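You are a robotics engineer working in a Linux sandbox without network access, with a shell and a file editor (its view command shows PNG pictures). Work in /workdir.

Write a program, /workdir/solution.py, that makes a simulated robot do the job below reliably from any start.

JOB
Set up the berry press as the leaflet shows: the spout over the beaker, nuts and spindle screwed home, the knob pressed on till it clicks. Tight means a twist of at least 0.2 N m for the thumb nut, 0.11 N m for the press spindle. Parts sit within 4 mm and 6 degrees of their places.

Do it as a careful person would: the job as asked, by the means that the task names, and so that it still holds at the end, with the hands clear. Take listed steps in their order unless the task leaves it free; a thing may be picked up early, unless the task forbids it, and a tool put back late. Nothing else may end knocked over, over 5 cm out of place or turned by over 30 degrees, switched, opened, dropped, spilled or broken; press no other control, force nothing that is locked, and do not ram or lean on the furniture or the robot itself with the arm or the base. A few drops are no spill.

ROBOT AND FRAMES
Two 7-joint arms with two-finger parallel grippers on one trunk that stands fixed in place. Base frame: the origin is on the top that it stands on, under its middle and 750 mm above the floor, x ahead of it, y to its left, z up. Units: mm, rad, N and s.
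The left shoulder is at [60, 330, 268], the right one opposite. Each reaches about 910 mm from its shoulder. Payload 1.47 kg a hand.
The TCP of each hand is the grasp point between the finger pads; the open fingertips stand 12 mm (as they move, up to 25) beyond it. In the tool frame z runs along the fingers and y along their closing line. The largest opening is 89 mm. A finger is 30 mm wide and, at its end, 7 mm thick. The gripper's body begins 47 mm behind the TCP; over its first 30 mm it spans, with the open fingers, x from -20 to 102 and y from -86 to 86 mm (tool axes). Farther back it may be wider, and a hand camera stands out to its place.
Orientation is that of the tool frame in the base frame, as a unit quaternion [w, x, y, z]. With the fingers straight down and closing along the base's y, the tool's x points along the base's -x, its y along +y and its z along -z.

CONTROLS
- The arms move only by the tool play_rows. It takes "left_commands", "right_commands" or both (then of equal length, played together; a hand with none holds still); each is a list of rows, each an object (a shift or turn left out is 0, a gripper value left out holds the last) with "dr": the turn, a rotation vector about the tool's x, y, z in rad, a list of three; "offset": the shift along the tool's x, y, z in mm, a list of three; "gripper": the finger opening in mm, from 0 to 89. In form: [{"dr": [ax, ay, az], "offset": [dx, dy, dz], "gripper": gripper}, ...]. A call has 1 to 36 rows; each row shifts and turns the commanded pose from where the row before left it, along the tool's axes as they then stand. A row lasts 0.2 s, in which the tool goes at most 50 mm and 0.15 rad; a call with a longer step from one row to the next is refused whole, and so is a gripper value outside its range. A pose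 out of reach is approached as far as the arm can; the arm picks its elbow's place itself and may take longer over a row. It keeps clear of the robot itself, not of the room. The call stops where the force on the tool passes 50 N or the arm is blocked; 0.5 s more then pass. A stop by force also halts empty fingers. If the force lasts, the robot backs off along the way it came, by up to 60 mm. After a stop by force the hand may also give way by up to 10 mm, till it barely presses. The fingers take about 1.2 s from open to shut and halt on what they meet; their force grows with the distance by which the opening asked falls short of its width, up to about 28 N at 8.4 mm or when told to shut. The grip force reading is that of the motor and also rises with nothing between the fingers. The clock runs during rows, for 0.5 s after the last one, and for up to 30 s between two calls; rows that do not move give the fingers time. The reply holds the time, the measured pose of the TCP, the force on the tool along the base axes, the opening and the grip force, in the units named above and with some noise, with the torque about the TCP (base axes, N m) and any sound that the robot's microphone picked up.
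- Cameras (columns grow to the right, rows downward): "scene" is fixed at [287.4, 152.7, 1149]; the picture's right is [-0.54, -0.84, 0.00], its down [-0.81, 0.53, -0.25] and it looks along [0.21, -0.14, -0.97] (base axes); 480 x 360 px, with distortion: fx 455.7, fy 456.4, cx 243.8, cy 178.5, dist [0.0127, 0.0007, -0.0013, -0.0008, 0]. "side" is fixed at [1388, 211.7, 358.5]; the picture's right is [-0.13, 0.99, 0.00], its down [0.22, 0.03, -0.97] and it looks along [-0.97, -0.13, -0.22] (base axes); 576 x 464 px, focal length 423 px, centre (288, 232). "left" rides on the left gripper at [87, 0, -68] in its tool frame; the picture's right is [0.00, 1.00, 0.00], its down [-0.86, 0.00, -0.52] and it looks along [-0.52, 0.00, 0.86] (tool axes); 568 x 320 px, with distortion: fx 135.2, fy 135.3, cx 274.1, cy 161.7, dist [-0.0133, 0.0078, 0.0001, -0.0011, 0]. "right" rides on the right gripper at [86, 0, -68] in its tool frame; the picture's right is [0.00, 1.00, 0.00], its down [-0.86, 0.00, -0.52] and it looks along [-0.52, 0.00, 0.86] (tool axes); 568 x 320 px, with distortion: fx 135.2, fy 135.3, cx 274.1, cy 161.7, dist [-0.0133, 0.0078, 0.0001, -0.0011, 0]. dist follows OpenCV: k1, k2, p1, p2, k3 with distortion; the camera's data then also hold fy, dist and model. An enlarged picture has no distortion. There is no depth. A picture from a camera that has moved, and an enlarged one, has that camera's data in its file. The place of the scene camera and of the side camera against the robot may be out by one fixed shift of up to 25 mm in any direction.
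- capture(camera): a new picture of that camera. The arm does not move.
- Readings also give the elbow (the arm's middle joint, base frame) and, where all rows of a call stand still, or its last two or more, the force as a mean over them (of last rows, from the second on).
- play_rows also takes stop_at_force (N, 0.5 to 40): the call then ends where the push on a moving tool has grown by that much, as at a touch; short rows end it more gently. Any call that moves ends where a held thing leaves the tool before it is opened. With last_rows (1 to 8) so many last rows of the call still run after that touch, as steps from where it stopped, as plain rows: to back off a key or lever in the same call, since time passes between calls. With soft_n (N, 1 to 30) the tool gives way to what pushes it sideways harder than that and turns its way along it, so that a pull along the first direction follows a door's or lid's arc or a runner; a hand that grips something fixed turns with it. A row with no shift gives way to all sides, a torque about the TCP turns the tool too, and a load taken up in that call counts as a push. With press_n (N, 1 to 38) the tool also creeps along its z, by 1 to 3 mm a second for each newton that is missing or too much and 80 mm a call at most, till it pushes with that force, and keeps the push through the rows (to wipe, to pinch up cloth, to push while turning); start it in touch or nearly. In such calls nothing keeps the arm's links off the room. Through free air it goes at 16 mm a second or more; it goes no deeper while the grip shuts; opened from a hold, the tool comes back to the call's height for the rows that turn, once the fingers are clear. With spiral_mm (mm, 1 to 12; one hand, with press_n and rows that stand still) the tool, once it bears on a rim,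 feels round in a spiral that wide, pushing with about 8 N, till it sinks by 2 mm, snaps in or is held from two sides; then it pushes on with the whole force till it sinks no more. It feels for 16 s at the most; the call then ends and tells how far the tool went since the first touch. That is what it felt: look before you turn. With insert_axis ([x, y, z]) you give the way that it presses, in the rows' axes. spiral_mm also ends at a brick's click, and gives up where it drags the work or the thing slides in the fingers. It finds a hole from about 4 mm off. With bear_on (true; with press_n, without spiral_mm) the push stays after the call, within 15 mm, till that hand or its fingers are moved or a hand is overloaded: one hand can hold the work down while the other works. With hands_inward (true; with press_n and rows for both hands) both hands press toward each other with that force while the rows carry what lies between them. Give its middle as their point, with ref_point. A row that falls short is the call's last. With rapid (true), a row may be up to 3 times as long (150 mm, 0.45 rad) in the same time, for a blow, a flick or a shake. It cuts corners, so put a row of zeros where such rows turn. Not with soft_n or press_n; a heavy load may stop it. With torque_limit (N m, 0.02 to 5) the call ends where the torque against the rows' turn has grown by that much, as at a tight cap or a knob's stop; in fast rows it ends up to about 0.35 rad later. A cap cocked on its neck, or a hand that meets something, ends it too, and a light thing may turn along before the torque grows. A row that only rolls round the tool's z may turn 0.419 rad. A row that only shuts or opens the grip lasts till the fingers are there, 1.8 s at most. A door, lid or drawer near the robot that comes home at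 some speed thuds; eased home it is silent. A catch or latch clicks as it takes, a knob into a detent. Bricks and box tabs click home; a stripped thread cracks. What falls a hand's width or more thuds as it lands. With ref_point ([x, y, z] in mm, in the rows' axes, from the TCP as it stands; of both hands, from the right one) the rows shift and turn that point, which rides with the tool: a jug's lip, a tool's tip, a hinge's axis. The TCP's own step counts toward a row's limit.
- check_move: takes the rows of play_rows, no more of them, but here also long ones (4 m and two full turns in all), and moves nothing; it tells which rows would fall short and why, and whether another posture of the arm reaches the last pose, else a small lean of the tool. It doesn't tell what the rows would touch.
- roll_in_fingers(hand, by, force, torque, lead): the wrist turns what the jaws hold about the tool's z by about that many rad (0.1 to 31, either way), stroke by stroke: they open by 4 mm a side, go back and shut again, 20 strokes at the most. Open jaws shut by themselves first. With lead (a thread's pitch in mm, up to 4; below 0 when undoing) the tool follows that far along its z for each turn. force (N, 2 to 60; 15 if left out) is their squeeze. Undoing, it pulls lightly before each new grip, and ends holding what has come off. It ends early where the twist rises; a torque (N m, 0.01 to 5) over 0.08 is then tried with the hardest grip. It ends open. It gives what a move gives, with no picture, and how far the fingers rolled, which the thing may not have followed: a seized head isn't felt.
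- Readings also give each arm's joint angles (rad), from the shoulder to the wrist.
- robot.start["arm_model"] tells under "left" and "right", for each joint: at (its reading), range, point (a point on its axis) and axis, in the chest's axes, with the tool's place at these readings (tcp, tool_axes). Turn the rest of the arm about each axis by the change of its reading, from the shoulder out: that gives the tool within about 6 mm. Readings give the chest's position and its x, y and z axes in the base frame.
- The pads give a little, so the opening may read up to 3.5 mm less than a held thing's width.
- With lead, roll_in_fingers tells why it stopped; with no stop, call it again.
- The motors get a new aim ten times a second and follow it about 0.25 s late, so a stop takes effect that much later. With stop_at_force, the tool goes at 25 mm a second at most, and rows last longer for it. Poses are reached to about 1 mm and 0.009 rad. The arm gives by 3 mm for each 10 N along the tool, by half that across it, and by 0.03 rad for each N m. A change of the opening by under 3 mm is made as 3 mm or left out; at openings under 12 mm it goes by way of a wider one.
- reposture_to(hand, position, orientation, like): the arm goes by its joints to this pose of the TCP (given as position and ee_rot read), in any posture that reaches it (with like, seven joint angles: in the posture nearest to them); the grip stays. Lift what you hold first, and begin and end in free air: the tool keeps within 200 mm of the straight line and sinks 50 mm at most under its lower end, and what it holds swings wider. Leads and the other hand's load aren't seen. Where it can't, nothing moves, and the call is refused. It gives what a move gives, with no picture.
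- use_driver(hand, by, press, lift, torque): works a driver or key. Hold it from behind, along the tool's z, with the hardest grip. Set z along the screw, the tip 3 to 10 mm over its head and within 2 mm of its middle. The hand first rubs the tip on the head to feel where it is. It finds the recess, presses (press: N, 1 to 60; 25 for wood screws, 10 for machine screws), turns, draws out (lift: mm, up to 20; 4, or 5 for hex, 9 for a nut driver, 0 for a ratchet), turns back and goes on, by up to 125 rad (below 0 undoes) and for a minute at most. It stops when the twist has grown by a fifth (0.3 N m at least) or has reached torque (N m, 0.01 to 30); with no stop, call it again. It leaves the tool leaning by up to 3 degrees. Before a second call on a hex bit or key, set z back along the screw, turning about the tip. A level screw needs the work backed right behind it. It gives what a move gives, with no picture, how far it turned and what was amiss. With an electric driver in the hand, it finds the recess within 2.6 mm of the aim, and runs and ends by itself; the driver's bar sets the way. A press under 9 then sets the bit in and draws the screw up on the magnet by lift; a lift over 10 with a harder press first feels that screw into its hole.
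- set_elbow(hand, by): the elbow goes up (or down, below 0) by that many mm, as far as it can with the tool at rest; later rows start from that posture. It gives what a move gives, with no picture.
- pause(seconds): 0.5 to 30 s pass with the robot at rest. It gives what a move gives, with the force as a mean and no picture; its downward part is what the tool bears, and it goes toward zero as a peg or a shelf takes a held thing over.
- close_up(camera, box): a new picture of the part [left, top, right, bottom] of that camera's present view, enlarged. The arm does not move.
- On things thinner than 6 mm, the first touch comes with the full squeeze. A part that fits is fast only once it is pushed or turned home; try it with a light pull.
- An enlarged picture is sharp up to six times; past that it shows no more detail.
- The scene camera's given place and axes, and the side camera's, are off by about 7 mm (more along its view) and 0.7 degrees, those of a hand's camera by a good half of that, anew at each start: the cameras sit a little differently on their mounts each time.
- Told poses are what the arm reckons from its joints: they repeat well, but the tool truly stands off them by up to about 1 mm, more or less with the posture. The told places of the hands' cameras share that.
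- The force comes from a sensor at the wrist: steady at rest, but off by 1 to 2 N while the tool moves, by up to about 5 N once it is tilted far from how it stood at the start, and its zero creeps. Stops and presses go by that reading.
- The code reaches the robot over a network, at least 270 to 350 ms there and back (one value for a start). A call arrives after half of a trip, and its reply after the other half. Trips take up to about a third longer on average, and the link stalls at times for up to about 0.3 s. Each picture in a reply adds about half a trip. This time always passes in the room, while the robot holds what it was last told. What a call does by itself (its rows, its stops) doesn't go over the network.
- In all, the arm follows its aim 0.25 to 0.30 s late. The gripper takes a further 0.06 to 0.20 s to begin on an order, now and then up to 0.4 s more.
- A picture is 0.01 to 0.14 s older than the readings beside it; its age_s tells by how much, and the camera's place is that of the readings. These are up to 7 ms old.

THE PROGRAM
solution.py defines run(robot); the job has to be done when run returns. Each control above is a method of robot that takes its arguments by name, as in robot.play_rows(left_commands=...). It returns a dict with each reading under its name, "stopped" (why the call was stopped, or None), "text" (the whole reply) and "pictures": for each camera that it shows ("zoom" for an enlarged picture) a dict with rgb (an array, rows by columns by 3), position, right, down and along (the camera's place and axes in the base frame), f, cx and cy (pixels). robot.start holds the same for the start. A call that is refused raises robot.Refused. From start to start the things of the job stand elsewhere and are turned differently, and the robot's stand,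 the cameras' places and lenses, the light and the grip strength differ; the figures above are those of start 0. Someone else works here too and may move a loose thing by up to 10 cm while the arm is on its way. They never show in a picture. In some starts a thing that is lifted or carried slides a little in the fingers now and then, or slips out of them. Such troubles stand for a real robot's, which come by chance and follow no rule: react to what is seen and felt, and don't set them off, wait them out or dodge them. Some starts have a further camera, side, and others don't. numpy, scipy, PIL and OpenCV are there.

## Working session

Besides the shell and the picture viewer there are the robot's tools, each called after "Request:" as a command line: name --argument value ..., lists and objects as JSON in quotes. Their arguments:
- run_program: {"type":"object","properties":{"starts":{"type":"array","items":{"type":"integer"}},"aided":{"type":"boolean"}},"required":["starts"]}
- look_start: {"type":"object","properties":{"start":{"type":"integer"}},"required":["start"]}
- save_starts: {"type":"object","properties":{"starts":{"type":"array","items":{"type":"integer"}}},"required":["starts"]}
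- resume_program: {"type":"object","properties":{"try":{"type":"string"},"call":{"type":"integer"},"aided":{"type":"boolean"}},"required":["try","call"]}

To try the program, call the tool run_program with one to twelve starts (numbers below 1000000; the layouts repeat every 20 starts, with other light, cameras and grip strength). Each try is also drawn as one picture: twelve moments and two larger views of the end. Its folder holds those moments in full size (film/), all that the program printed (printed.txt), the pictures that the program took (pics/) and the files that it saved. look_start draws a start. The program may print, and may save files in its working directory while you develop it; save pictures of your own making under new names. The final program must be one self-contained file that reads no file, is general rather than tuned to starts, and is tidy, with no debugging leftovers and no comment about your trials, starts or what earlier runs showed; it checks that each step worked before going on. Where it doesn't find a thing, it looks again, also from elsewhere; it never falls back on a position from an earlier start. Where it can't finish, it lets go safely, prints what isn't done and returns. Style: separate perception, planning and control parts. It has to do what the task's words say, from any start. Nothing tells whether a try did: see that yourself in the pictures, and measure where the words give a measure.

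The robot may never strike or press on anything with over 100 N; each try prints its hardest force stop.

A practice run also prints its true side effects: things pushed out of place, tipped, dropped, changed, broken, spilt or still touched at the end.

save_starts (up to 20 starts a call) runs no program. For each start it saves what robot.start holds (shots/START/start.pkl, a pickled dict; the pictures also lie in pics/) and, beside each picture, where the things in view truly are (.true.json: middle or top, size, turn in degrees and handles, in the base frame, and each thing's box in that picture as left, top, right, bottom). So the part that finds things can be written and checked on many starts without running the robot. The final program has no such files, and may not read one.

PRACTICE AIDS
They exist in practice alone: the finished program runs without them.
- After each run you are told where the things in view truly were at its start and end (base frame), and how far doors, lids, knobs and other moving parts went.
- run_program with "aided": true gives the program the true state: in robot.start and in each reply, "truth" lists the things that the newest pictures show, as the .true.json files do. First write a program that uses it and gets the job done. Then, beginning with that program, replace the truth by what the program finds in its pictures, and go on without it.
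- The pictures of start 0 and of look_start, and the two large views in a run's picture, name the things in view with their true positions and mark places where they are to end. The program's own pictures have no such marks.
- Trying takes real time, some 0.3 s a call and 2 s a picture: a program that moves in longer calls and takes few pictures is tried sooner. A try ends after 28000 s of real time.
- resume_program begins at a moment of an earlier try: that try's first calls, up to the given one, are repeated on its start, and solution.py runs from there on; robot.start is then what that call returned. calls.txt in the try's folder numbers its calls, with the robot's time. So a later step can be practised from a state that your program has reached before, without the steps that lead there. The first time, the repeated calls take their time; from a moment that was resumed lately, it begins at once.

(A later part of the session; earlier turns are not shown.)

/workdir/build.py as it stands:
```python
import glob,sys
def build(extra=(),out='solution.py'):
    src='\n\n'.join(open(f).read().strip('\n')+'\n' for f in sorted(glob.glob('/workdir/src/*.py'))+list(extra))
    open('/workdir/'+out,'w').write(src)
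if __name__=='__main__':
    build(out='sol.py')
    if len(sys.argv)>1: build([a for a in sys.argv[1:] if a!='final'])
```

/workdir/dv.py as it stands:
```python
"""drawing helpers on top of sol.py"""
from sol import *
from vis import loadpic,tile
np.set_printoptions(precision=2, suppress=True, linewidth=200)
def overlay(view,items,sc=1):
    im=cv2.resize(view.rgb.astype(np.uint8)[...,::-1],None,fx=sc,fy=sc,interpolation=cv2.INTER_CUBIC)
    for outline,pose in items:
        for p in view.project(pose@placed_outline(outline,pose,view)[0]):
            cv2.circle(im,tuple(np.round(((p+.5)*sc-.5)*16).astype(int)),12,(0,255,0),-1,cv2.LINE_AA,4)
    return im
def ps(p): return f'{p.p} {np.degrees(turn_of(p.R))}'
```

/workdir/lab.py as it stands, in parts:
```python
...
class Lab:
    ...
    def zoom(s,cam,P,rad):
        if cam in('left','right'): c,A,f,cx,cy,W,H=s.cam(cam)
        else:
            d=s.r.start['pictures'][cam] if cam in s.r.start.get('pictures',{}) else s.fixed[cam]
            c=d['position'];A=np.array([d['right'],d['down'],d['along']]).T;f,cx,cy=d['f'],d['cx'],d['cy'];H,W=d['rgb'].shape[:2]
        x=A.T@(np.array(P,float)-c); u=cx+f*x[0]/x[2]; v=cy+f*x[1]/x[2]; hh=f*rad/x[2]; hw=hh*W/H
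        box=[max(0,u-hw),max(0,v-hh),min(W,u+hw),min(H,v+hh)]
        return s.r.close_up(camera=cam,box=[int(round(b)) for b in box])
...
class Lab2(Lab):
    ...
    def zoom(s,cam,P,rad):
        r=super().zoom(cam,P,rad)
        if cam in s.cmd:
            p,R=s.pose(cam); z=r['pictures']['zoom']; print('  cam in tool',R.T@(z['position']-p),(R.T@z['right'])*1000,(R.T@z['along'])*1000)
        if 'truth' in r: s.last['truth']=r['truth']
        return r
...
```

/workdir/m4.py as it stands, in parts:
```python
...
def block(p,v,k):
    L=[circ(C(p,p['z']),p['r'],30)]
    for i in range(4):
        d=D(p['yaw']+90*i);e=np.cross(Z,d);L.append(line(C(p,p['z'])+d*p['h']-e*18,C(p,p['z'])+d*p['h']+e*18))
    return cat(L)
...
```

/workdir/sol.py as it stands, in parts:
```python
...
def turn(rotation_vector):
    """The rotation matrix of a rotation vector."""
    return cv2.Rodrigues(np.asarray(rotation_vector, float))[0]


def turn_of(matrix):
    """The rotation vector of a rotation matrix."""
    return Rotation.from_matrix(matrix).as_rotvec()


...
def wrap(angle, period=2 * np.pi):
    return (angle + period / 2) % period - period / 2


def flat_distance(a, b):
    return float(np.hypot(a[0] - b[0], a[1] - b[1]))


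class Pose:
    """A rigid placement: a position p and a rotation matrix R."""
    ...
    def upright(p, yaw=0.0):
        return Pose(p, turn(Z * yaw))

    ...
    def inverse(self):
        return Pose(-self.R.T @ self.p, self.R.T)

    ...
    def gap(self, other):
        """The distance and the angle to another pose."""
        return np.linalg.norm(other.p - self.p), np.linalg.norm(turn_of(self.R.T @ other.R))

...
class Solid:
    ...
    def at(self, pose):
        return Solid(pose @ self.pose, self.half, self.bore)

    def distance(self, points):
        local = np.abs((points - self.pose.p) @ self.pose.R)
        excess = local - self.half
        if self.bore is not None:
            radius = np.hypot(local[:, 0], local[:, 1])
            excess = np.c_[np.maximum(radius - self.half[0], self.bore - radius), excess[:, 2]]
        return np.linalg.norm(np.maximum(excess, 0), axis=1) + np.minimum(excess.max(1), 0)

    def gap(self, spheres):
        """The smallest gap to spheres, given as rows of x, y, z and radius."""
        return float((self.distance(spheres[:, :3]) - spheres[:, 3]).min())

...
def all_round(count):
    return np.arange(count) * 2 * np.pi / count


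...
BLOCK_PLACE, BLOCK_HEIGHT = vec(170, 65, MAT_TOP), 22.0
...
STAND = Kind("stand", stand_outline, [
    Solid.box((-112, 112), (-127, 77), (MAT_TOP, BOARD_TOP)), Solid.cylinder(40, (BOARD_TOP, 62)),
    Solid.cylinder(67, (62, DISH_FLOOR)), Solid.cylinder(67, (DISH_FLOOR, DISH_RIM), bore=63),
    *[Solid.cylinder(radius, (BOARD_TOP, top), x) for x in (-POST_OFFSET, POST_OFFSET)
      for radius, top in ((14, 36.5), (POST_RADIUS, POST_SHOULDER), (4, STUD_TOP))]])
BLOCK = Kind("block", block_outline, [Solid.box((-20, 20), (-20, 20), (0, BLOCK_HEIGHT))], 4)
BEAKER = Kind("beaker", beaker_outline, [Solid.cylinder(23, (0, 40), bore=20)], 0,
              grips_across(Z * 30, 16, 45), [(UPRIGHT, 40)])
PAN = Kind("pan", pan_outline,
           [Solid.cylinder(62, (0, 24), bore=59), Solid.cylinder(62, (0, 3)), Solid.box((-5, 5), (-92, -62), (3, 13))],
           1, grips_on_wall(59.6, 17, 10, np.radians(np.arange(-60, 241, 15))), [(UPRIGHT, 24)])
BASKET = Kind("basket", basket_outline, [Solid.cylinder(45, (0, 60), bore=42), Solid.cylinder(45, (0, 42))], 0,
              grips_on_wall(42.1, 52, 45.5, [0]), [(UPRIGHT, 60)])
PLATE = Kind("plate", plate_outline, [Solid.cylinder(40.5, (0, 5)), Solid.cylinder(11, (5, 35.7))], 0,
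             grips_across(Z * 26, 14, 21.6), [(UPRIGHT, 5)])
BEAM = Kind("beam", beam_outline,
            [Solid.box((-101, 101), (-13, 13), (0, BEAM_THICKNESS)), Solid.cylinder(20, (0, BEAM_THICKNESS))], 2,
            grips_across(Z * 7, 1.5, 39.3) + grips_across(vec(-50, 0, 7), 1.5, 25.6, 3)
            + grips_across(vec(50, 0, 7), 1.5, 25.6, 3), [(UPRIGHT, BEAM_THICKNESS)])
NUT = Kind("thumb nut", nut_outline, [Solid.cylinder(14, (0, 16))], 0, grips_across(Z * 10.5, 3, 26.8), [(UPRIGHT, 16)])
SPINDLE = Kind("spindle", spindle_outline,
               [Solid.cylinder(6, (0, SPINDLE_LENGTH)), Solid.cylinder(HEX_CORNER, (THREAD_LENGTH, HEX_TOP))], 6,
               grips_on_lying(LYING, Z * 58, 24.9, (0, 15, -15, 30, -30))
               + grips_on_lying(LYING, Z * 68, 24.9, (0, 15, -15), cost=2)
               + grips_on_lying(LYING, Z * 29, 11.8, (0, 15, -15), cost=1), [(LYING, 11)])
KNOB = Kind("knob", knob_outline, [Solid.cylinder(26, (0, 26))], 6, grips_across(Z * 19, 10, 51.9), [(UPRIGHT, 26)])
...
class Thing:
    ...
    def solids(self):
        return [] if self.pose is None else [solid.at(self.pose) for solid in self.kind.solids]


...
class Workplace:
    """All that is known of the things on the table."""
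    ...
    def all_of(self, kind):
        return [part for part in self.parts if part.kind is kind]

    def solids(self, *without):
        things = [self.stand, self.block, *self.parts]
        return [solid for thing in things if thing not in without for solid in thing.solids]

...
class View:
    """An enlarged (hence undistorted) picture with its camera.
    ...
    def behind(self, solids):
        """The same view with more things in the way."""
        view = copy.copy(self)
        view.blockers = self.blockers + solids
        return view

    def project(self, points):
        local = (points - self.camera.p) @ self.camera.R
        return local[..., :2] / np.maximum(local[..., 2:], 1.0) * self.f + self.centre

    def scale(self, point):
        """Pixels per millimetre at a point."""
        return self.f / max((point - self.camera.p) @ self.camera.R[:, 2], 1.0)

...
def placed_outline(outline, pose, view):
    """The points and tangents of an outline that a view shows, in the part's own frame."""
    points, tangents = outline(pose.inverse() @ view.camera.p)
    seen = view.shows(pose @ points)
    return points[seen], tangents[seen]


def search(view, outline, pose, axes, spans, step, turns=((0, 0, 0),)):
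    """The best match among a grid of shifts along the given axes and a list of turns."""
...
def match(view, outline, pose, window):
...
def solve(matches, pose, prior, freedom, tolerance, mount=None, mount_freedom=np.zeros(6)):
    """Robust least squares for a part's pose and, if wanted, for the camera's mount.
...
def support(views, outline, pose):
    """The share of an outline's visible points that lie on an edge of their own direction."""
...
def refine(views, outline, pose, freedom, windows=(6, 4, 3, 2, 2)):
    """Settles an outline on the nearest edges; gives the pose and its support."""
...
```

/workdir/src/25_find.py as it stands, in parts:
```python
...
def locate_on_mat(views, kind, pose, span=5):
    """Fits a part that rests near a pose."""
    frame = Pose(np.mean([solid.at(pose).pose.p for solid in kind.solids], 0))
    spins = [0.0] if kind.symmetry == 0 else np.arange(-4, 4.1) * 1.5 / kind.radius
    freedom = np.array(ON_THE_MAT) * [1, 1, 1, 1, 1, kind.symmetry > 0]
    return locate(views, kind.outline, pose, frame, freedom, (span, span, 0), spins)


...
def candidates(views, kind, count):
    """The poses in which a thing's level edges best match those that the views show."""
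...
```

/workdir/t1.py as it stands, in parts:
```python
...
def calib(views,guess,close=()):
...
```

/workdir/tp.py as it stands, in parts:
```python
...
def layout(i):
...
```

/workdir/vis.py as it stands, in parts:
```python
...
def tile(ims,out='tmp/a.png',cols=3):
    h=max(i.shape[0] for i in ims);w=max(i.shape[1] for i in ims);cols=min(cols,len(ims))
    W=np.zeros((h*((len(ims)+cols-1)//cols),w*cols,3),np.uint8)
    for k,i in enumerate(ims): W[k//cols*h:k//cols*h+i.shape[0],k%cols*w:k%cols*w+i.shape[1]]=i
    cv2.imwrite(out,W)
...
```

Request:
run_program --starts '[31,32,33,34,35,36,37,38,39]' --aided true

```text
start 31: the program ran to its end; ended at 30 s after 18 calls; force stops 0; side effects: none; picture: runs/018_start31/film.png
truly, at the start (base frame, mm): juice beaker middle [466.0, -105.0, 32.0], turned -23.0 degrees; juice pan middle [233.0, -71.0, 24.0], turned 45.0 degrees; currant basket middle [316.0, -309.0, 42.0], turned 139.0 degrees; pressing plate middle [779.0, 220.0, 30.0], turned -18.0 degrees; cross beam middle [538.0, 347.0, 19.0], turned 39.0 degrees; thumb nut middle [639.0, 22.0, 20.0], turned -76.0 degrees; thumb nut middle [682.0, 148.0, 20.0], turned 172.0 degrees; press spindle middle [660.0, 330.0, 22.0], turned -47.0 degrees; star knob middle [525.0, 188.0, 25.0], turned -9.0 degrees; press leaflet middle [226.0, 242.0, 133.0], turned 46.0 degrees; press stand middle [414.0, 53.0, 101.0], turned 45.0 degrees; press work board middle [435.0, 32.0, 17.0], turned 45.0 degrees; spinner lid middle [503.0, 649.0, 156.0], turned to -0.0 degrees (shut 0.0, open 100.0)
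truly, at the end (base frame, mm): juice beaker middle [466.0, -105.0, 32.0], turned -23.0 degrees; juice pan middle [233.0, -71.0, 24.0], turned 45.0 degrees; currant basket middle [316.0, -309.0, 42.0], turned 139.0 degrees; pressing plate middle [779.0, 220.0, 30.0], turned -18.0 degrees; cross beam middle [538.0, 347.0, 19.0], turned 39.0 degrees; thumb nut middle [639.0, 22.0, 20.0], turned -76.0 degrees; thumb nut middle [682.0, 148.0, 20.0], turned 172.0 degrees; press spindle middle [660.0, 330.0, 22.0], turned -47.0 degrees; star knob middle [525.0, 188.0, 25.0], turned -9.0 degrees; press stand middle [414.0, 53.0, 101.0], turned 45.0 degrees; press work board middle [435.0, 32.0, 17.0], turned 45.0 degrees
truly, parts that move: spinner lid turns from 0 (shut) to 100 (open) degrees: -0 at the start, -0 to -0 on the way, -0 at the end
[396.32233047  70.67766953   0.        ]
(np.float64(0.6810004289226314), np.float64(0.0038441346465106505)) [-0.07324581 -0.21060422 -0.03066103]
(np.float64(0.11399620191335741), np.float64(0.002665423407564828)) [-0.09690746  0.02015187  0.03933516]
(np.float64(0.6986666975888123), np.float64(0.0037737110369461726)) [-0.46593256 -0.17588626  0.2210655 ]
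[ 86.80077621  -0.41378662 -68.4758935 ]

start 32: the program ran to its end; ended at 35 s after 19 calls; force stops 0; side effects: none; picture: runs/018_start32/film.png
truly, at the start (base frame, mm): juice beaker middle [565.0, -56.0, 32.0], turned -34.0 degrees; juice pan middle [171.0, -120.0, 24.0], turned -52.0 degrees; currant basket middle [281.0, -247.0, 42.0], turned 44.0 degrees; pressing plate middle [758.0, 127.0, 30.0], turned 121.0 degrees; cross beam middle [590.0, 272.0, 19.0], turned 135.0 degrees; thumb nut middle [631.0, 334.0, 20.0], turned 101.0 degrees; thumb nut middle [499.0, -139.0, 20.0], turned -101.0 degrees; press spindle middle [372.0, 198.0, 22.0], turned 122.0 degrees; star knob middle [544.0, 182.0, 25.0], turned -37.0 degrees; press leaflet middle [226.0, 242.0, 133.0], turned 46.0 degrees; press stand middle [414.0, 53.0, 101.0], turned 45.0 degrees; press work board middle [435.0, 32.0, 17.0], turned 45.0 degrees
truly, at the end (base frame, mm): juice beaker middle [565.0, -56.0, 32.0], turned -34.0 degrees; juice pan middle [171.0, -120.0, 24.0], turned -52.0 degrees; currant basket middle [281.0, -247.0, 42.0], turned 44.0 degrees; pressing plate middle [758.0, 127.0, 30.0], turned 121.0 degrees; cross beam middle [590.0, 272.0, 19.0], turned 135.0 degrees; thumb nut middle [631.0, 334.0, 20.0], turned 101.0 degrees; thumb nut middle [499.0, -139.0, 20.0], turned -101.0 degrees; press spindle middle [372.0, 198.0, 22.0], turned 122.0 degrees; star knob middle [544.0, 182.0, 25.0], turned -37.0 degrees; press stand middle [414.0, 53.0, 101.0], turned 45.0 degrees; press work board middle [435.0, 32.0, 17.0], turned 45.0 degrees
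[396.32233047  70.67766953   0.        ]
(np.float64(0.7904486465686303), np.float64(0.006790553513997294)) [-0.4591768   0.32768286  0.17169206]
(np.float64(0.45965232787895094), np.float64(0.0042337108073026404)) [-0.04855724  0.49593352 -0.0456078 ]
(np.float64(0.7174890693732827), np.float64(0.0028561999414973586)) [-0.36990321  0.36899038  0.30934051]
[ 86.8771879   -0.10603327 -68.73479139]

start 33: the program ran to its end; ended at 31 s after 19 calls; force stops 0; side effects: none; picture: runs/018_start33/film.png
truly, at the start (base frame, mm): juice beaker middle [489.0, -96.0, 32.0], turned 43.0 degrees; juice pan middle [280.0, -99.0, 24.0], turned 34.0 degrees; currant basket middle [252.0, -296.0, 42.0], turned 90.0 degrees; pressing plate middle [721.0, 180.0, 30.0], turned -35.0 degrees; cross beam middle [617.0, 331.0, 19.0], turned -171.0 degrees; thumb nut middle [409.0, -155.0, 20.0], turned -92.0 degrees; thumb nut middle [587.0, 93.0, 20.0], turned 12.0 degrees; press spindle middle [528.0, 218.0, 22.0], turned 174.0 degrees; star knob middle [578.0, -39.0, 25.0], turned -132.0 degrees; press stand middle [414.0, 53.0, 101.0], turned 45.0 degrees; press leaflet middle [226.0, 243.0, 133.0], turned 46.0 degrees; press work board middle [435.0, 32.0, 17.0], turned 45.0 degrees
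truly, at the end (base frame, mm): juice beaker middle [489.0, -96.0, 32.0], turned 43.0 degrees; juice pan middle [280.0, -99.0, 24.0], turned 34.0 degrees; currant basket middle [252.0, -296.0, 42.0], turned 90.0 degrees; pressing plate middle [721.0, 180.0, 30.0], turned -35.0 degrees; cross beam middle [617.0, 331.0, 19.0], turned -171.0 degrees; thumb nut middle [409.0, -155.0, 20.0], turned -92.0 degrees; thumb nut middle [587.0, 93.0, 20.0], turned 12.0 degrees; press spindle middle [528.0, 218.0, 22.0], turned 174.0 degrees; star knob middle [578.0, -39.0, 25.0], turned -132.0 degrees; press stand middle [414.0, 53.0, 101.0], turned 45.0 degrees; press work board middle [435.0, 32.0, 17.0], turned 45.0 degrees
[396.32233047  70.67766953   0.        ]
(np.float64(0.6655904288928737), np.float64(0.00550884994855604)) [-0.58304027  0.08978321  0.26560615]
(np.float64(0.5688495144462381), np.float64(0.005029450100617494)) [-0.34818439  0.15788375 -0.06185704]
(np.float64(0.4897231459846891), np.float64(0.0044265567491069266)) [-0.24179282  0.19504659  0.23707056]
[ 86.82767602  -0.14585477 -68.68404468]

start 34: the program ran to its end; ended at 33 s after 19 calls; force stops 0; side effects: none; picture: runs/018_start34/film.png
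truly, at the start (base frame, mm): juice beaker middle [466.0, -98.0, 32.0], turned -38.0 degrees; juice pan middle [149.0, -127.0, 24.0], turned -45.0 degrees; currant basket middle [344.0, -153.0, 42.0], turned -121.0 degrees; pressing plate middle [784.0, 183.0, 30.0], turned -49.0 degrees; cross beam middle [578.0, 228.0, 19.0], turned -135.0 degrees; thumb nut middle [688.0, 46.0, 20.0], turned 77.0 degrees; thumb nut middle [696.0, 321.0, 20.0], turned -66.0 degrees; press spindle middle [616.0, 43.0, 22.0], turned -105.0 degrees; star knob middle [571.0, -69.0, 25.0], turned 80.0 degrees; press leaflet middle [226.0, 242.0, 133.0], turned 46.0 degrees; press stand middle [414.0, 53.0, 101.0], turned 45.0 degrees; press work board middle [435.0, 32.0, 17.0], turned 45.0 degrees
truly, at the end (base frame, mm): juice beaker middle [466.0, -98.0, 32.0], turned -38.0 degrees; juice pan middle [149.0, -127.0, 24.0], turned -45.0 degrees; currant basket middle [344.0, -153.0, 42.0], turned -121.0 degrees; pressing plate middle [784.0, 183.0, 30.0], turned -49.0 degrees; cross beam middle [578.0, 228.0, 19.0], turned -135.0 degrees; thumb nut middle [688.0, 46.0, 20.0], turned 77.0 degrees; thumb nut middle [696.0, 321.0, 20.0], turned -66.0 degrees; press spindle middle [616.0, 43.0, 22.0], turned -105.0 degrees; star knob middle [571.0, -69.0, 25.0], turned 80.0 degrees; press stand middle [414.0, 53.0, 101.0], turned 45.0 degrees; press work board middle [435.0, 32.0, 17.0], turned 45.0 degrees
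[396.32233047  70.67766953   0.        ]
(np.float64(0.22746121600539085), np.float64(0.003632415229462168)) [-0.20454341  0.19041752 -0.08043292]
(np.float64(0.1675479755825337), np.float64(0.004739771314986329)) [ 0.05263053  0.39571932 -0.10003908]
(np.float64(0.3825587684247755), np.float64(0.0035659524602491793)) [-0.05739925  0.18195985  0.063745  ]
[ 86.84183077   0.10264475 -68.34723213]

start 35: the program ran to its end; ended at 31 s after 18 calls; force stops 0; side effects: none; picture: runs/018_start35/film.png
truly, at the start (base frame, mm): juice beaker middle [325.0, -311.0, 32.0], turned -38.0 degrees; juice pan middle [233.0, -71.0, 24.0], turned 45.0 degrees; currant basket middle [130.0, -206.0, 42.0], turned -78.0 degrees; pressing plate middle [729.0, 254.0, 30.0], turned 122.0 degrees; cross beam middle [590.0, 272.0, 19.0], turned 135.0 degrees; thumb nut middle [699.0, 74.0, 20.0], turned 175.0 degrees; thumb nut middle [670.0, 313.0, 20.0], turned -52.0 degrees; press spindle middle [326.0, 151.0, 22.0], turned 104.0 degrees; star knob middle [662.0, 20.0, 25.0], turned -151.0 degrees; press leaflet middle [226.0, 242.0, 133.0], turned 46.0 degrees; press stand middle [414.0, 53.0, 101.0], turned 45.0 degrees; press work board middle [435.0, 32.0, 17.0], turned 45.0 degrees
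truly, at the end (base frame, mm): juice beaker middle [325.0, -311.0, 32.0], turned -38.0 degrees; juice pan middle [233.0, -71.0, 24.0], turned 45.0 degrees; currant basket middle [130.0, -206.0, 42.0], turned -78.0 degrees; pressing plate middle [729.0, 254.0, 30.0], turned 122.0 degrees; cross beam middle [590.0, 272.0, 19.0], turned 135.0 degrees; thumb nut middle [699.0, 74.0, 20.0], turned 175.0 degrees; thumb nut middle [670.0, 313.0, 20.0], turned -52.0 degrees; press spindle middle [326.0, 151.0, 22.0], turned 104.0 degrees; star knob middle [662.0, 20.0, 25.0], turned -151.0 degrees; press stand middle [414.0, 53.0, 101.0], turned 45.0 degrees; press work board middle [435.0, 32.0, 17.0], turned 45.0 degrees
[396.32233047  70.67766953   0.        ]
(np.float64(0.37757312140668464), np.float64(0.0040070868565939945)) [-0.41180189  0.08414923  0.02819932]
(np.float64(0.23588333234687678), np.float64(0.003421165302727456)) [-0.19006141  0.23738416 -0.25894418]
(np.float64(0.21807645883443014), np.float64(0.00138246536499933)) [-0.28706875  0.47145885  0.00695186]
[ 8.68484805e+01 -6.35229768e-02 -6.86106568e+01]

start 36: the program ran to its end; ended at 31 s after 18 calls; force stops 0; side effects: none; picture: runs/018_start36/film.png
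truly, at the start (base frame, mm): juice beaker middle [303.0, -182.0, 32.0], turned -174.0 degrees; juice pan middle [233.0, -71.0, 24.0], turned 45.0 degrees; currant basket middle [163.0, -193.0, 42.0], turned -159.0 degrees; pressing plate middle [758.0, 199.0, 30.0], turned -67.0 degrees; cross beam middle [596.0, 299.0, 19.0], turned -49.0 degrees; thumb nut middle [655.0, 152.0, 20.0], turned 147.0 degrees; thumb nut middle [573.0, 14.0, 20.0], turned 65.0 degrees; press spindle middle [510.0, 224.0, 22.0], turned 143.0 degrees; star knob middle [541.0, -56.0, 25.0], turned -44.0 degrees; press stand middle [414.0, 53.0, 101.0], turned 45.0 degrees; press leaflet middle [226.0, 242.0, 133.0], turned 46.0 degrees; press work board middle [435.0, 32.0, 17.0], turned 45.0 degrees
truly, at the end (base frame, mm): juice beaker middle [303.0, -182.0, 32.0], turned -174.0 degrees; juice pan middle [233.0, -71.0, 24.0], turned 45.0 degrees; currant basket middle [163.0, -193.0, 42.0], turned -159.0 degrees; pressing plate middle [758.0, 199.0, 30.0], turned -67.0 degrees; cross beam middle [596.0, 299.0, 19.0], turned -49.0 degrees; thumb nut middle [655.0, 152.0, 20.0], turned 147.0 degrees; thumb nut middle [573.0, 14.0, 20.0], turned 65.0 degrees; press spindle middle [510.0, 224.0, 22.0], turned 143.0 degrees; star knob middle [541.0, -56.0, 25.0], turned -44.0 degrees; press stand middle [414.0, 53.0, 101.0], turned 45.0 degrees; press work board middle [435.0, 32.0, 17.0], turned 45.0 degrees
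[396.32233047  70.67766953   0.        ]
(np.float64(0.9608142546579027), np.float64(0.0006598991698260804)) [-0.3595576   0.13375172  0.53682803]
(np.float64(0.7380325456904879), np.float64(0.003194724729401291)) [ 0.09997079  0.23540743 -0.38300626]
(np.float64(0.6614090631121776), np.float64(0.005825414061814959)) [-0.2193585   0.62628726 -0.0149015 ]
[ 8.68535088e+01 -6.74718157e-02 -6.84763131e+01]

start 37: the program ran to its end; ended at 31 s after 19 calls; force stops 0; side effects: none; picture: runs/018_start37/film.png
truly, at the start (base frame, mm): juice beaker middle [559.0, -9.0, 32.0], turned -82.0 degrees; juice pan middle [233.0, -71.0, 24.0], turned 45.0 degrees; currant basket middle [235.0, -274.0, 42.0], turned -129.0 degrees; pressing plate middle [767.0, 236.0, 30.0], turned 61.0 degrees; cross beam middle [523.0, 322.0, 19.0], turned 149.0 degrees; thumb nut middle [625.0, 337.0, 20.0], turned -58.0 degrees; thumb nut middle [499.0, -64.0, 20.0], turned -87.0 degrees; press spindle middle [333.0, 163.0, 22.0], turned -35.0 degrees; star knob middle [590.0, 147.0, 25.0], turned 31.0 degrees; press stand middle [414.0, 53.0, 101.0], turned 45.0 degrees; press leaflet middle [226.0, 242.0, 133.0], turned 46.0 degrees; press work board middle [435.0, 32.0, 17.0], turned 45.0 degrees
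truly, at the end (base frame, mm): juice beaker middle [559.0, -9.0, 32.0], turned -82.0 degrees; juice pan middle [233.0, -71.0, 24.0], turned 45.0 degrees; currant basket middle [235.0, -274.0, 42.0], turned -129.0 degrees; pressing plate middle [767.0, 236.0, 30.0], turned 61.0 degrees; cross beam middle [523.0, 322.0, 19.0], turned 149.0 degrees; thumb nut middle [625.0, 337.0, 20.0], turned -58.0 degrees; thumb nut middle [499.0, -64.0, 20.0], turned -87.0 degrees; press spindle middle [333.0, 163.0, 22.0], turned -35.0 degrees; star knob middle [590.0, 147.0, 25.0], turned 31.0 degrees; press stand middle [414.0, 53.0, 101.0], turned 45.0 degrees; press work board middle [435.0, 32.0, 17.0], turned 45.0 degrees
[396.32233047  70.67766953   0.        ]
(np.float64(0.4337518899492945), np.float64(0.005930258904495566)) [-0.3029745   0.21686164  0.03525741]
(np.float64(0.7181615013636775), np.float64(0.0016357065856440326)) [-0.2880253   0.11596552 -0.16609167]
(np.float64(0.7138555847193185), np.float64(0.005209926507888945)) [-0.306292    0.32978477 -0.05312516]
[ 86.83407663  -0.2278772  -68.46423419]

start 38: the program ran to its end; ended at 32 s after 18 calls; force stops 0; side effects: none; picture: runs/018_start38/film.png
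truly, at the start (base frame, mm): juice beaker middle [386.0, -255.0, 32.0], turned 163.0 degrees; juice pan middle [233.0, -71.0, 24.0], turned 45.0 degrees; currant basket middle [260.0, -314.0, 42.0], turned -110.0 degrees; pressing plate middle [515.0, 344.0, 30.0], turned -164.0 degrees; cross beam middle [651.0, 351.0, 19.0], turned 133.0 degrees; thumb nut middle [617.0, 229.0, 20.0], turned 116.0 degrees; thumb nut middle [517.0, 213.0, 20.0], turned -168.0 degrees; press spindle middle [731.0, 173.0, 22.0], turned 7.0 degrees; star knob middle [482.0, -153.0, 25.0], turned 28.0 degrees; press leaflet middle [226.0, 242.0, 133.0], turned 46.0 degrees; press stand middle [414.0, 53.0, 101.0], turned 45.0 degrees; press work board middle [435.0, 32.0, 17.0], turned 45.0 degrees
truly, at the end (base frame, mm): juice beaker middle [386.0, -255.0, 32.0], turned 163.0 degrees; juice pan middle [233.0, -71.0, 24.0], turned 45.0 degrees; currant basket middle [260.0, -314.0, 42.0], turned -110.0 degrees; pressing plate middle [515.0, 344.0, 30.0], turned -164.0 degrees; cross beam middle [651.0, 351.0, 19.0], turned 133.0 degrees; thumb nut middle [617.0, 229.0, 20.0], turned 116.0 degrees; thumb nut middle [517.0, 213.0, 20.0], turned -168.0 degrees; press spindle middle [731.0, 173.0, 22.0], turned 7.0 degrees; star knob middle [482.0, -153.0, 25.0], turned 28.0 degrees; press stand middle [414.0, 53.0, 101.0], turned 45.0 degrees; press work board middle [435.0, 32.0, 17.0], turned 45.0 degrees
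[396.32233047  70.67766953   0.        ]
(np.float64(0.7191168820349061), np.float64(0.003035896129383808)) [-0.37821504  0.05505822 -0.00682195]
(np.float64(0.6219880116167433), np.float64(0.00429048968032467)) [-0.3238677   0.20019352 -0.13649996]
(np.float64(0.6153637118687078), np.float64(0.0011400453424514337)) [-0.31417113  0.30142838 -0.13943835]
[ 87.28422732  -0.12628078 -68.29387868]

start 39: the program ran to its end; ended at 31 s after 19 calls; force stops 0; side effects: none; picture: runs/018_start39/film.png
truly, at the start (base frame, mm): juice beaker middle [462.0, -103.0, 32.0], turned 26.0 degrees; juice pan middle [158.0, -203.0, 24.0], turned -16.0 degrees; currant basket middle [310.0, -314.0, 42.0], turned -165.0 degrees; pressing plate middle [620.0, -6.0, 30.0], turned -52.0 degrees; cross beam middle [628.0, 253.0, 19.0], turned -44.0 degrees; thumb nut middle [716.0, 293.0, 20.0], turned -61.0 degrees; thumb nut middle [555.0, -45.0, 20.0], turned -41.0 degrees; press spindle middle [639.0, 150.0, 22.0], turned 158.0 degrees; star knob middle [624.0, 354.0, 25.0], turned 127.0 degrees; press leaflet middle [226.0, 242.0, 133.0], turned 46.0 degrees; press stand middle [414.0, 53.0, 101.0], turned 45.0 degrees; press work board middle [435.0, 32.0, 17.0], turned 45.0 degrees
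truly, at the end (base frame, mm): juice beaker middle [462.0, -103.0, 32.0], turned 26.0 degrees; juice pan middle [158.0, -203.0, 24.0], turned -16.0 degrees; currant basket middle [310.0, -314.0, 42.0], turned -165.0 degrees; pressing plate middle [620.0, -6.0, 30.0], turned -52.0 degrees; cross beam middle [628.0, 253.0, 19.0], turned -44.0 degrees; thumb nut middle [716.0, 293.0, 20.0], turned -61.0 degrees; thumb nut middle [555.0, -45.0, 20.0], turned -41.0 degrees; press spindle middle [639.0, 150.0, 22.0], turned 158.0 degrees; star knob middle [624.0, 354.0, 25.0], turned 127.0 degrees; press stand middle [414.0, 53.0, 101.0], turned 45.0 degrees; press work board middle [435.0, 32.0, 17.0], turned 45.0 degrees
[396.32233047  70.67766953   0.        ]
(np.float64(0.8520348381052334), np.float64(0.0032173482300113378)) [ 0.42844709 -0.03291199  0.02771908]
(np.float64(0.6559510811739511), np.float64(0.005418550369813949)) [ 0.22543491 -0.22313741 -0.06388761]
(np.float64(0.8185071551437606), np.float64(0.0038349071304384537)) [ 0.354397   -0.32339951  0.33126691]
[ 86.33181555   0.39393198 -68.66852633]
```

```bash
cd /workdir && cat >> src/25_find.py <<'E'


def find_stand(view):
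    """The stand's pose and its support; the dish gives its place, the rest its turn."""
    sightings = []
    for pose in candidates([view], replace(STAND, symmetry=0), 4):
        pose = search(view, stand_outline, pose, [X, Y], (3, 3), 3, [Z * yaw for yaw in all_round(120)])
        pose = search(view, stand_outline, pose, [X, Y, Z], (6, 6, 12), 1.5, [Z * yaw for yaw in (-0.02, 0, 0.02)])
        sightings.append(refine([view], stand_outline, pose, (5, 5, 10, 0.01, 0.01, 0.03), (3, 2, 2)))
    return max(sightings, key=lambda sighting: sighting[1], default=(None, 0.0))


def calibrate(views, stands):
    """The stand's pose, the hand camera's true place against its told one, and their support.

    views show the stand from several sides, and stands are its poses as each has them.
    """
    matches = [match(view, stand_outline, stand, 2) for view, stand in zip(views, stands)]
    prior = Pose.upright(np.mean([stand.p for stand in stands], 0) * [1, 1, 0], stands[0].yaw)
    freedom, mount_freedom = (20, 20, 0, 0, 0, 0.05), (4, 4, 4, 0.007, 0.007, 0.007)
    stand, mount = prior, Pose()
    for tolerance in (50, 10, 3, 1):
        stand, mount = solve(matches, stand, prior, freedom, tolerance, mount, mount_freedom)
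    for window in (3, 2):
        matches = [match(view, stand_outline, stand, window) for view in views]
        stand, mount = solve(matches, stand, prior, freedom, window / 3, mount, mount_freedom)
    return stand, mount, min(support([view], stand_outline, stand) for view in views)
E
python3 build.py; cat > ts.py <<'E'
from tp import *
import glob
def zooms(i):
    d=[d for d in glob.glob('runs/01[678]_start*') if int(d.split('start')[1])%20==i][0]
    out=[]
    for f in sorted(glob.glob(d+'/pics/*zoom.png')):
        p=json.load(open(f[:-4]+'.json')); p['rgb']=cv2.imread(f)[...,::-1].copy(); out.append(p)
    return out
if __name__=='__main__':
  res={}
  for i in range(20):
    z=zooms(i); W=layout(i); t=time.time()
    p,s=find_stand(View(z[0])); d=W.stand.pose.inverse()@p
    line=f'{i} scene {d.p} {np.degrees(d.yaw):.1f} s={s:.2f} |'
    vs=[View(p) for p in z[1:4]]; st=[find_stand(v) for v in vs]
    stand,mount,s=calibrate(vs,[p for p,_ in st]); d=W.stand.pose.inverse()@stand
    print(line,' '.join('%.2f'%s for _,s in st),d.p,'%.2f'%np.degrees(d.yaw),mount.p,turn_of(mount.R)*1000,'%.2f'%s,'%.1fs'%(time.time()-t),flush=True)
    res[i]=(stand,mount)
  pickle.dump(res,open('tmp/calib.pkl','wb'))
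E
python3 ts.py
```

```text
0 scene [ -7.92 -10.56  -9.17] -0.6 s=0.63 | 0.76 0.76 0.74 [-1.31  0.55  0.  ] 0.47 [ 2.35 -0.33  6.88] [ 0.96 -2.04 -1.62] 0.73 4.1s
1 scene [ -0.26 -17.08   0.32] 0.6 s=0.65 | 0.79 0.74 0.78 [-1.05 -0.82  0.  ] -0.20 [-1.36 -2.48  0.65] [ 1.3  -1.1  -0.72] 0.74 6.3s
2 scene [  1.27 -25.15  -7.84] -0.5 s=0.65 | 0.81 0.78 0.79 [0.49 0.61 0.  ] -0.05 [-0.89 -0.63  5.3 ] [2.37 2.6  1.95] 0.78 7.1s
3 scene [-25.23 -10.86  -8.04] -1.1 s=0.60 | 0.76 0.75 0.74 [-1.43  0.84  0.  ] -0.06 [-2.09  0.42  4.37] [0.66 6.56 4.12] 0.74 7.0s
4 scene [ 24.73  -6.06 -10.02] -0.4 s=0.69 | 0.78 0.78 0.75 [-0.46 -0.3   0.  ] 0.14 [ 0.56  2.35 -2.66] [-6.53 -0.13 -0.27] 0.75 6.9s
5 scene [ -9.38  10.6  -11.73] 0.5 s=0.55 | 0.77 0.78 0.78 [0.16 0.63 0.  ] 0.06 [-1.91 -1.79  7.94] [ 1.32 -3.51 -1.23] 0.77 6.4s
6 scene [ 6.83 -5.69  6.35] -0.3 s=0.64 | 0.77 0.74 0.73 [0.02 0.53 0.  ] -0.27 [-3.69  3.1  -6.89] [-4.62 -4.65 -2.21] 0.73 6.0s
7 scene [-9.47  2.32 -4.31] 0.7 s=0.61 | 0.83 0.81 0.80 [-1.03  0.86  0.  ] 0.15 [ 6.3  -2.01  2.64] [-6.3  -4.83 -4.38] 0.79 6.3s
8 scene [ -6.24 -17.39 -17.18] -0.3 s=0.62 | 0.76 0.77 0.75 [-0.43  0.09  0.  ] -0.05 [1.69 1.15 1.42] [ 3.28 -4.31 -3.13] 0.75 6.3s
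9 scene [ 6.79 15.45  2.51] 0.2 s=0.59 | 0.80 0.81 0.79 [-0.29  1.13  0.  ] -0.30 [-2.24 -0.06  0.73] [-4.    1.66  1.38] 0.79 5.0s
10 scene [ -7.57 -14.66   5.35] 0.1 s=0.59 | 0.77 0.77 0.78 [-1.33  1.78  0.  ] 0.11 [ 0.84 -0.21  3.53] [-2.8  -2.23 -1.37] 0.75 6.0s
11 scene [12.64 -5.13 -7.77] 0.4 s=0.64 | 0.81 0.77 0.76 [-0.59 -0.18  0.  ] 0.05 [-0.33 -6.33 -6.34] [-3.68  1.    1.52] 0.75 5.1s
12 scene [-9.11 -6.7  -9.75] -0.1 s=0.67 | 0.82 0.78 0.78 [-0.02  0.08  0.  ] -0.26 [-1.24 -3.02 -1.31] [3.46 6.44 3.92] 0.78 7.0s
13 scene [ 6.22  1.78 -1.58] 0.0 s=0.65 | 0.79 0.79 0.77 [-0.21 -0.53  0.  ] 0.19 [-0.75 -1.29  7.3 ] [-2.41 -2.71 -1.69] 0.77 5.0s
14 scene [-18.11  -7.99  -5.56] -0.1 s=0.63 | 0.79 0.79 0.74 [-0.49 -0.26  0.  ] 0.19 [ 4.06 -4.17 -3.19] [0.88 7.82 4.  ] 0.74 4.8s
15 scene [-4.31 -5.16  1.84] -0.8 s=0.67 | 0.79 0.78 0.77 [-0.1  -0.34  0.  ] -0.36 [-0.39 -2.01  1.53] [1.75 1.99 0.72] 0.77 5.5s
16 scene [-17.99  -0.51   0.21] -0.2 s=0.59 | 0.76 0.75 0.73 [-0.1 -0.4  0. ] 0.10 [ 4.46 -2.85  7.96] [-6.58  0.89  0.13] 0.73 7.2s
17 scene [-12.46  13.55   6.52] 0.6 s=0.61 | 0.79 0.79 0.78 [-0.11 -0.27  0.  ] -0.12 [-3.32  0.48  0.81] [2.98 3.89 2.93] 0.78 6.5s
18 scene [16.54 -6.16  0.08] -0.1 s=0.57 | 0.79 0.80 0.78 [-0.61  0.16  0.  ] -0.16 [0.93 4.79 8.76] [-2.46 -1.17 -0.85] 0.78 6.4s
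19 scene [ -4.72  13.76 -15.28] 0.5 s=0.66 | 0.76 0.78 0.76 [-0.8   0.31  0.  ] 0.14 [ 2.42 -1.8   3.34] [ 2.07  0.11 -0.03] 0.76 6.9s
```

```bash
cd /workdir && cat > tf.py <<'E'
from ts import *
C=pickle.load(open('tmp/calib.pkl','rb'))
for i in map(int,sys.argv[1:]):
    z=zooms(i); T=layout(i); stand,mount=C[i]; W=Workplace(); W.stand.pose=stand; t=time.time()
    vs=[View(p,mount) for p in z[4:]]
    W.block.pose,s=locate_on_mat([v.behind(W.solids()) for v in vs],BLOCK,stand@Pose(BLOCK_PLACE))
    line=f'{i} block {s:.2f} {(stand.inverse()@W.block.pose).p[:2]}'
    for kind in (PAN,BASKET,PLATE,BEAM,KNOB,SPINDLE,NUT,BEAKER):
        views=[v.behind(W.solids()) for v in vs]; good=[];bad=[0]
        for rank,c in enumerate(candidates(vs,kind,10)):
            mid=c@kind.rest[0].inverse()
            if min(s.distance((mid.p+Z*2)[None])[0] for s in W.solids())<kind.solids[0].half[:2].min()-4: continue
            if kind is PAN: c=search(max(views,key=lambda v:len(placed_outline(pan_outline,c,v)[0])),pan_outline,c,[X],[0],1.5,[Z*a for a in all_round(200)])
            p,s=locate_on_mat(views,kind,c)
            e=min(T.all_of(kind),key=lambda q:flat_distance(q.pose.p,p.p)).pose; d=flat_distance(e.p,p.p)
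            yaw=0 if kind.symmetry==0 else np.degrees(wrap((p@kind.rest[0].inverse()).yaw-(e@kind.rest[0].inverse()).yaw,2*np.pi/(1 if kind is SPINDLE else kind.symmetry)))
            if d<4 and abs(yaw)<5: good.append((rank,s,d,yaw,p))
            else: bad.append(s)
        line+=f' | {kind.name[-4:]} '+' '.join(f'#{r} {s:.2f} {d:.1f}'+(f'/{y:.0f}' if y else '') for r,s,d,y,_ in good)+f' x{max(bad):.2f}'
        for part,tp_ in zip(W.all_of(kind),T.all_of(kind)): part.pose=tp_.pose
    print(line,'%.0fs'%(time.time()-t),flush=True)
E
(python3 tf.py 0 1 2 3 4 5 6 7 8 9 > tmp/o1.txt &  python3 tf.py 10 11 12 13 14 15 16 17 18 19 > tmp/o2.txt; wait; cat tmp/o1.txt tmp/o2.txt)
```

```text
0 block 0.75 [169.43  62.52] | pan #0 0.72 1.9/-0 x0.57 | sket #0 0.80 0.3 x0.35 | late #0 0.95 0.7 x0.38 | beam #0 0.93 2.4/0 x0.36 | knob #0 0.67 1.5/1 x0.44 | ndle #0 0.32 2.0/-0 x0.28 |  nut #0 0.94 1.9 #1 0.83 2.0 x0.35 | aker #0 0.69 1.0 x0.00 34s
1 block 0.88 [169.98  66.08] | pan #0 0.88 2.2/-1 x0.48 | sket #0 0.95 1.9 x0.38 | late #0 0.86 1.7 x0.00 | beam #0 0.95 1.0/-1 x0.33 | knob #0 0.69 1.9/-0 x0.25 | ndle #1 0.48 1.7/-1 x0.29 |  nut #0 0.90 1.1 #1 0.86 0.2 x0.33 | aker #1 0.72 2.1 x0.00 30s
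2 block 0.95 [169.57  65.07] | pan #0 0.85 1.5/-2 x0.56 | sket #0 0.95 0.8 x0.35 | late #0 0.95 0.9 x0.00 | beam #0 0.98 0.8/0 x0.35 | knob #0 0.55 1.1/0 x0.27 | ndle #0 0.50 1.4/1 x0.22 |  nut #0 0.94 0.2 #1 0.93 1.5 x0.28 | aker #1 0.73 1.3 x0.27 35s
3 block 0.94 [169.19  65.04] | pan  x0.68 | sket #0 0.94 1.0 x0.38 | late #0 0.78 1.7 x0.23 | beam #0 0.96 1.6/1 x0.35 | knob #0 0.65 2.5/0 x0.29 | ndle #0 0.43 1.5/1 x0.28 |  nut #0 0.95 1.4 #1 0.96 2.3 x0.58 | aker #1 0.64 1.6 x0.31 35s
4 block 0.91 [169.47  64.71] | pan #0 0.74 1.0/1 x0.55 | sket #0 0.87 0.7 x0.29 | late #0 0.91 0.8 x0.26 | beam #0 0.96 0.5/-0 x0.31 | knob #0 0.60 1.3/0 x0.31 | ndle #0 0.36 0.8/-1 x0.30 |  nut #0 0.90 0.5 #1 0.93 0.6 x0.29 | aker #1 0.60 0.7 x0.30 34s
5 block 0.94 [169.97  64.75] | pan #0 0.76 0.9/-0 x0.54 | sket #0 0.94 0.6 x0.38 | late #0 0.88 1.3 x0.39 | beam #0 0.95 0.9/0 x0.33 | knob #0 0.63 1.1/-0 x0.30 | ndle #0 0.46 2.4/-2 x0.22 |  nut #0 0.93 0.3 #1 0.90 0.9 x0.27 | aker #1 0.71 0.3 x0.24 31s
6 block 0.93 [169.45  65.43] | pan #0 0.72 0.7/-4 x0.52 | sket #0 0.86 0.6 x0.37 | late #0 0.86 0.5 x0.38 | beam #0 0.94 0.6/0 x0.32 | knob #0 0.59 0.7/-0 x0.34 | ndle #0 0.53 1.6/-1 x0.31 |  nut #0 0.91 0.8 #1 0.87 0.9 x0.00 | aker #1 0.73 0.5 x0.31 37s
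7 block 0.95 [169.2   64.74] | pan #0 0.84 0.6/1 x0.59 | sket #0 0.98 0.4 x0.33 | late #0 0.86 0.9 x0.25 | beam #0 0.95 2.1/-0 x0.33 | knob #0 0.62 2.0/1 x0.28 | ndle #1 0.48 0.6/-0 x0.24 |  nut #0 0.91 1.3 #1 0.92 2.0 x0.36 | aker #1 0.75 0.8 x0.39 39s
8 block 0.95 [169.79  65.17] | pan #0 0.79 1.7/-0 x0.32 | sket #0 0.98 1.2 x0.40 | late #0 0.87 0.6 x0.27 | beam #0 0.95 1.5/0 x0.34 | knob #0 0.75 0.5/-1 x0.65 | ndle #0 0.51 1.6/1 x0.34 |  nut #0 0.92 1.0 #1 0.93 1.5 x0.32 | aker #1 0.76 0.8 x0.00 35s
9 block 0.87 [169.86  66.46] | pan #0 0.79 0.8/0 x0.57 | sket #0 0.97 1.9 x0.30 | late #0 0.93 0.7 x0.22 | beam #0 0.97 1.0/-0 x0.30 | knob #0 0.67 1.1/1 x0.39 | ndle #0 0.44 1.4/-0 #1 0.26 2.7/-0 x0.21 |  nut #0 0.93 1.5 #1 0.91 1.0 x0.36 | aker #1 0.83 2.1 x0.00 33s
10 block 0.91 [168.84  63.67] | pan #0 0.81 1.9/0 x0.55 | sket #0 0.96 1.6 x0.34 | late #0 0.87 2.0 x0.36 | beam #0 0.95 3.4/0 x0.35 | knob #0 0.78 2.0/0 x0.62 | ndle #0 0.42 2.0/1 x0.27 |  nut #0 0.95 2.9 #1 0.91 2.2 x0.41 | aker #1 0.75 1.5 x0.00 33s
11 block 0.93 [169.47  64.69] | pan #0 0.77 1.0/0 x0.53 | sket #0 0.96 0.8 x0.35 | late #0 0.90 0.4 x0.00 | beam #0 0.94 1.0/-0 x0.27 | knob #0 0.47 2.0/1 x0.26 | ndle #0 0.45 3.5/4 x0.21 |  nut #0 0.94 1.3 #1 0.90 0.8 x0.00 | aker #1 0.62 0.9 x0.00 28s
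12 block 0.95 [169.8   65.38] | pan #0 0.85 0.6/-2 x0.56 | sket #0 0.99 0.4 x0.42 | late #0 0.87 1.1 x0.00 | beam #0 0.98 0.6/-0 x0.34 | knob #0 0.61 1.4/0 x0.28 | ndle #5 0.49 2.1/-2 x0.27 |  nut #0 0.92 0.4 #1 0.83 1.1 x0.00 | aker #1 0.64 0.4 x0.32 37s
13 block 0.94 [169.64  64.53] | pan  x0.64 | sket #0 0.98 0.7 x0.31 | late #0 0.97 0.2 x0.19 | beam #0 0.96 0.8/1 x0.45 | knob #0 0.72 1.2/1 x0.67 | ndle #0 0.49 1.3/-1 x0.28 |  nut #0 0.92 0.6 #1 0.90 1.3 x0.34 | aker #1 0.70 1.5 x0.00 33s
14 block 0.94 [169.63  64.99] | pan #0 0.82 0.9/-2 x0.55 | sket #0 0.92 0.6 x0.36 | late #0 0.89 1.2 x0.42 | beam #0 0.95 0.6/0 x0.33 | knob #0 0.64 0.9/-0 x0.56 | ndle #0 0.44 1.8/-1 x0.21 |  nut #0 0.93 1.1 #1 0.87 0.8 x0.27 | aker #1 0.66 1.2 x0.28 33s
15 block 0.83 [170.1   67.08] | pan #0 0.73 0.8/-1 x0.55 | sket #0 0.92 0.5 x0.39 | late #0 0.94 1.2 x0.36 | beam #0 0.97 1.0/-0 x0.34 | knob #0 0.54 0.8/-1 x0.26 | ndle #0 0.50 3.1/-2 x0.27 |  nut #0 0.93 1.3 #1 0.84 1.4 x0.43 | aker #1 0.63 1.3 x0.00 32s
16 block 0.94 [169.68  64.59] | pan #0 0.75 0.9/-0 x0.55 | sket #0 0.89 1.3 x0.36 | late #0 0.90 1.2 x0.26 | beam #0 0.97 0.7/-0 x0.33 | knob #0 0.78 1.5/1 x0.63 | ndle #0 0.55 1.4/-2 x0.44 |  nut #0 0.93 1.1 #1 0.89 0.7 x0.00 | aker #1 0.75 1.0 x0.29 36s
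17 block 0.95 [169.98  65.01] | pan #0 0.82 0.6/0 x0.49 | sket #0 0.98 0.5 x0.40 | late #0 0.93 0.7 x0.30 | beam #0 0.95 1.0/-0 x0.31 | knob #0 0.71 1.2/0 x0.31 | ndle #0 0.47 2.2/3 x0.29 |  nut #0 0.96 0.4 #1 0.94 1.2 x0.36 | aker #1 0.74 1.1 x0.00 38s
18 block 0.95 [169.51  65.18] | pan #0 0.79 0.2/-0 x0.58 | sket #0 0.97 0.9 x0.32 | late #0 0.87 0.1 x0.37 | beam #0 0.96 1.6/-1 x0.29 | knob #0 0.70 1.1/0 x0.35 | ndle #0 0.53 1.1/-1 x0.24 |  nut #0 0.94 1.2 #1 0.92 0.9 x0.27 | aker  x0.00 34s
19 block 0.93 [169.48  64.99] | pan  x0.80 | sket #0 0.95 0.9 x0.24 | late #0 0.76 1.2 x0.38 | beam #0 0.97 0.8/0 x0.29 | knob #0 0.62 1.2/1 x0.29 | ndle  x0.49 |  nut #0 0.92 1.3 #1 0.95 0.8 x0.00 | aker #1 0.63 0.6 x0.00 28s
```

```bash
cd /workdir && cat > to.py <<'E'
from ts import *
C=pickle.load(open('tmp/calib.pkl','rb'))
def crop(view,items,c,r,sc):
    im=overlay(view,items,sc); u=view.project(c)*sc; r=int(r*sc*view.scale(c))
    im=cv2.copyMakeBorder(im,r,r,r,r,cv2.BORDER_CONSTANT); u=np.clip(u.astype(int),0,None)
    return cv2.resize(im[u[1]:u[1]+2*r,u[0]:u[0]+2*r],(380,380),interpolation=cv2.INTER_AREA)
if __name__=='__main__':
  ims=[]
  for a in sys.argv[1:]:
    i,k=a.split(':'); i=int(i); kind=globals()[k]
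    z=zooms(i); T=layout(i); stand,mount=C[i]
    vs=[View(p,mount) for p in z[4:]]; part=T.all_of(kind)[0]
    p,s=locate_on_mat(vs,kind,part.pose,3)
    v=max(vs,key=lambda v:len(placed_outline(kind.outline,p,v)[0]))
    print(a,s,p.gap(part.pose))
    ims.append(crop(v,[(kind.outline,p)],np.mean([q.at(p).pose.p for q in kind.solids[:1]],0),kind.radius+15,3))
  tile(ims,cols=4)
E
python3 to.py 3:PAN 13:PAN 19:PAN 6:PAN 19:SPINDLE 0:SPINDLE 4:SPINDLE 12:SPINDLE 11:KNOB 2:KNOB 18:BEAKER 4:BEAKER
```

```text
3:PAN 0.8078830280743667 (np.float64(1.4235242580405454), np.float64(0.03520576882055615))
13:PAN 0.7518129169847694 (np.float64(0.987736335672534), np.float64(0.011082266557415347))
19:PAN 0.8534877511959963 (np.float64(1.5601032177546639), np.float64(0.03318240007630036))
6:PAN 0.7474548584564183 (np.float64(1.8451226675697894), np.float64(0.0031519131800662754))
19:SPINDLE 0.4911757449887657 (np.float64(4.226623506160246), np.float64(0.06767271985236786))
0:SPINDLE 0.3253704125800175 (np.float64(2.542236848872673), np.float64(0.006392853347403151))
4:SPINDLE 0.3614799005658814 (np.float64(0.8991027558274544), np.float64(0.01973155446046385))
12:SPINDLE 0.49141743808183935 (np.float64(2.151607087845727), np.float64(0.03198286847427558))
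11:KNOB 0.463898222481425 (np.float64(2.01895151376612), np.float64(0.008012694136197795))
2:KNOB 0.5933325252406598 (np.float64(0.8182563029405814), np.float64(0.0036830293471247725))
18:BEAKER 0.6310936491706433 (np.float64(0.9177030847271501), np.float64(0.0011405558388587213))
4:BEAKER 0.6003952014959553 (np.float64(0.7070949226306653), np.float64(0.001533442415378375))
```

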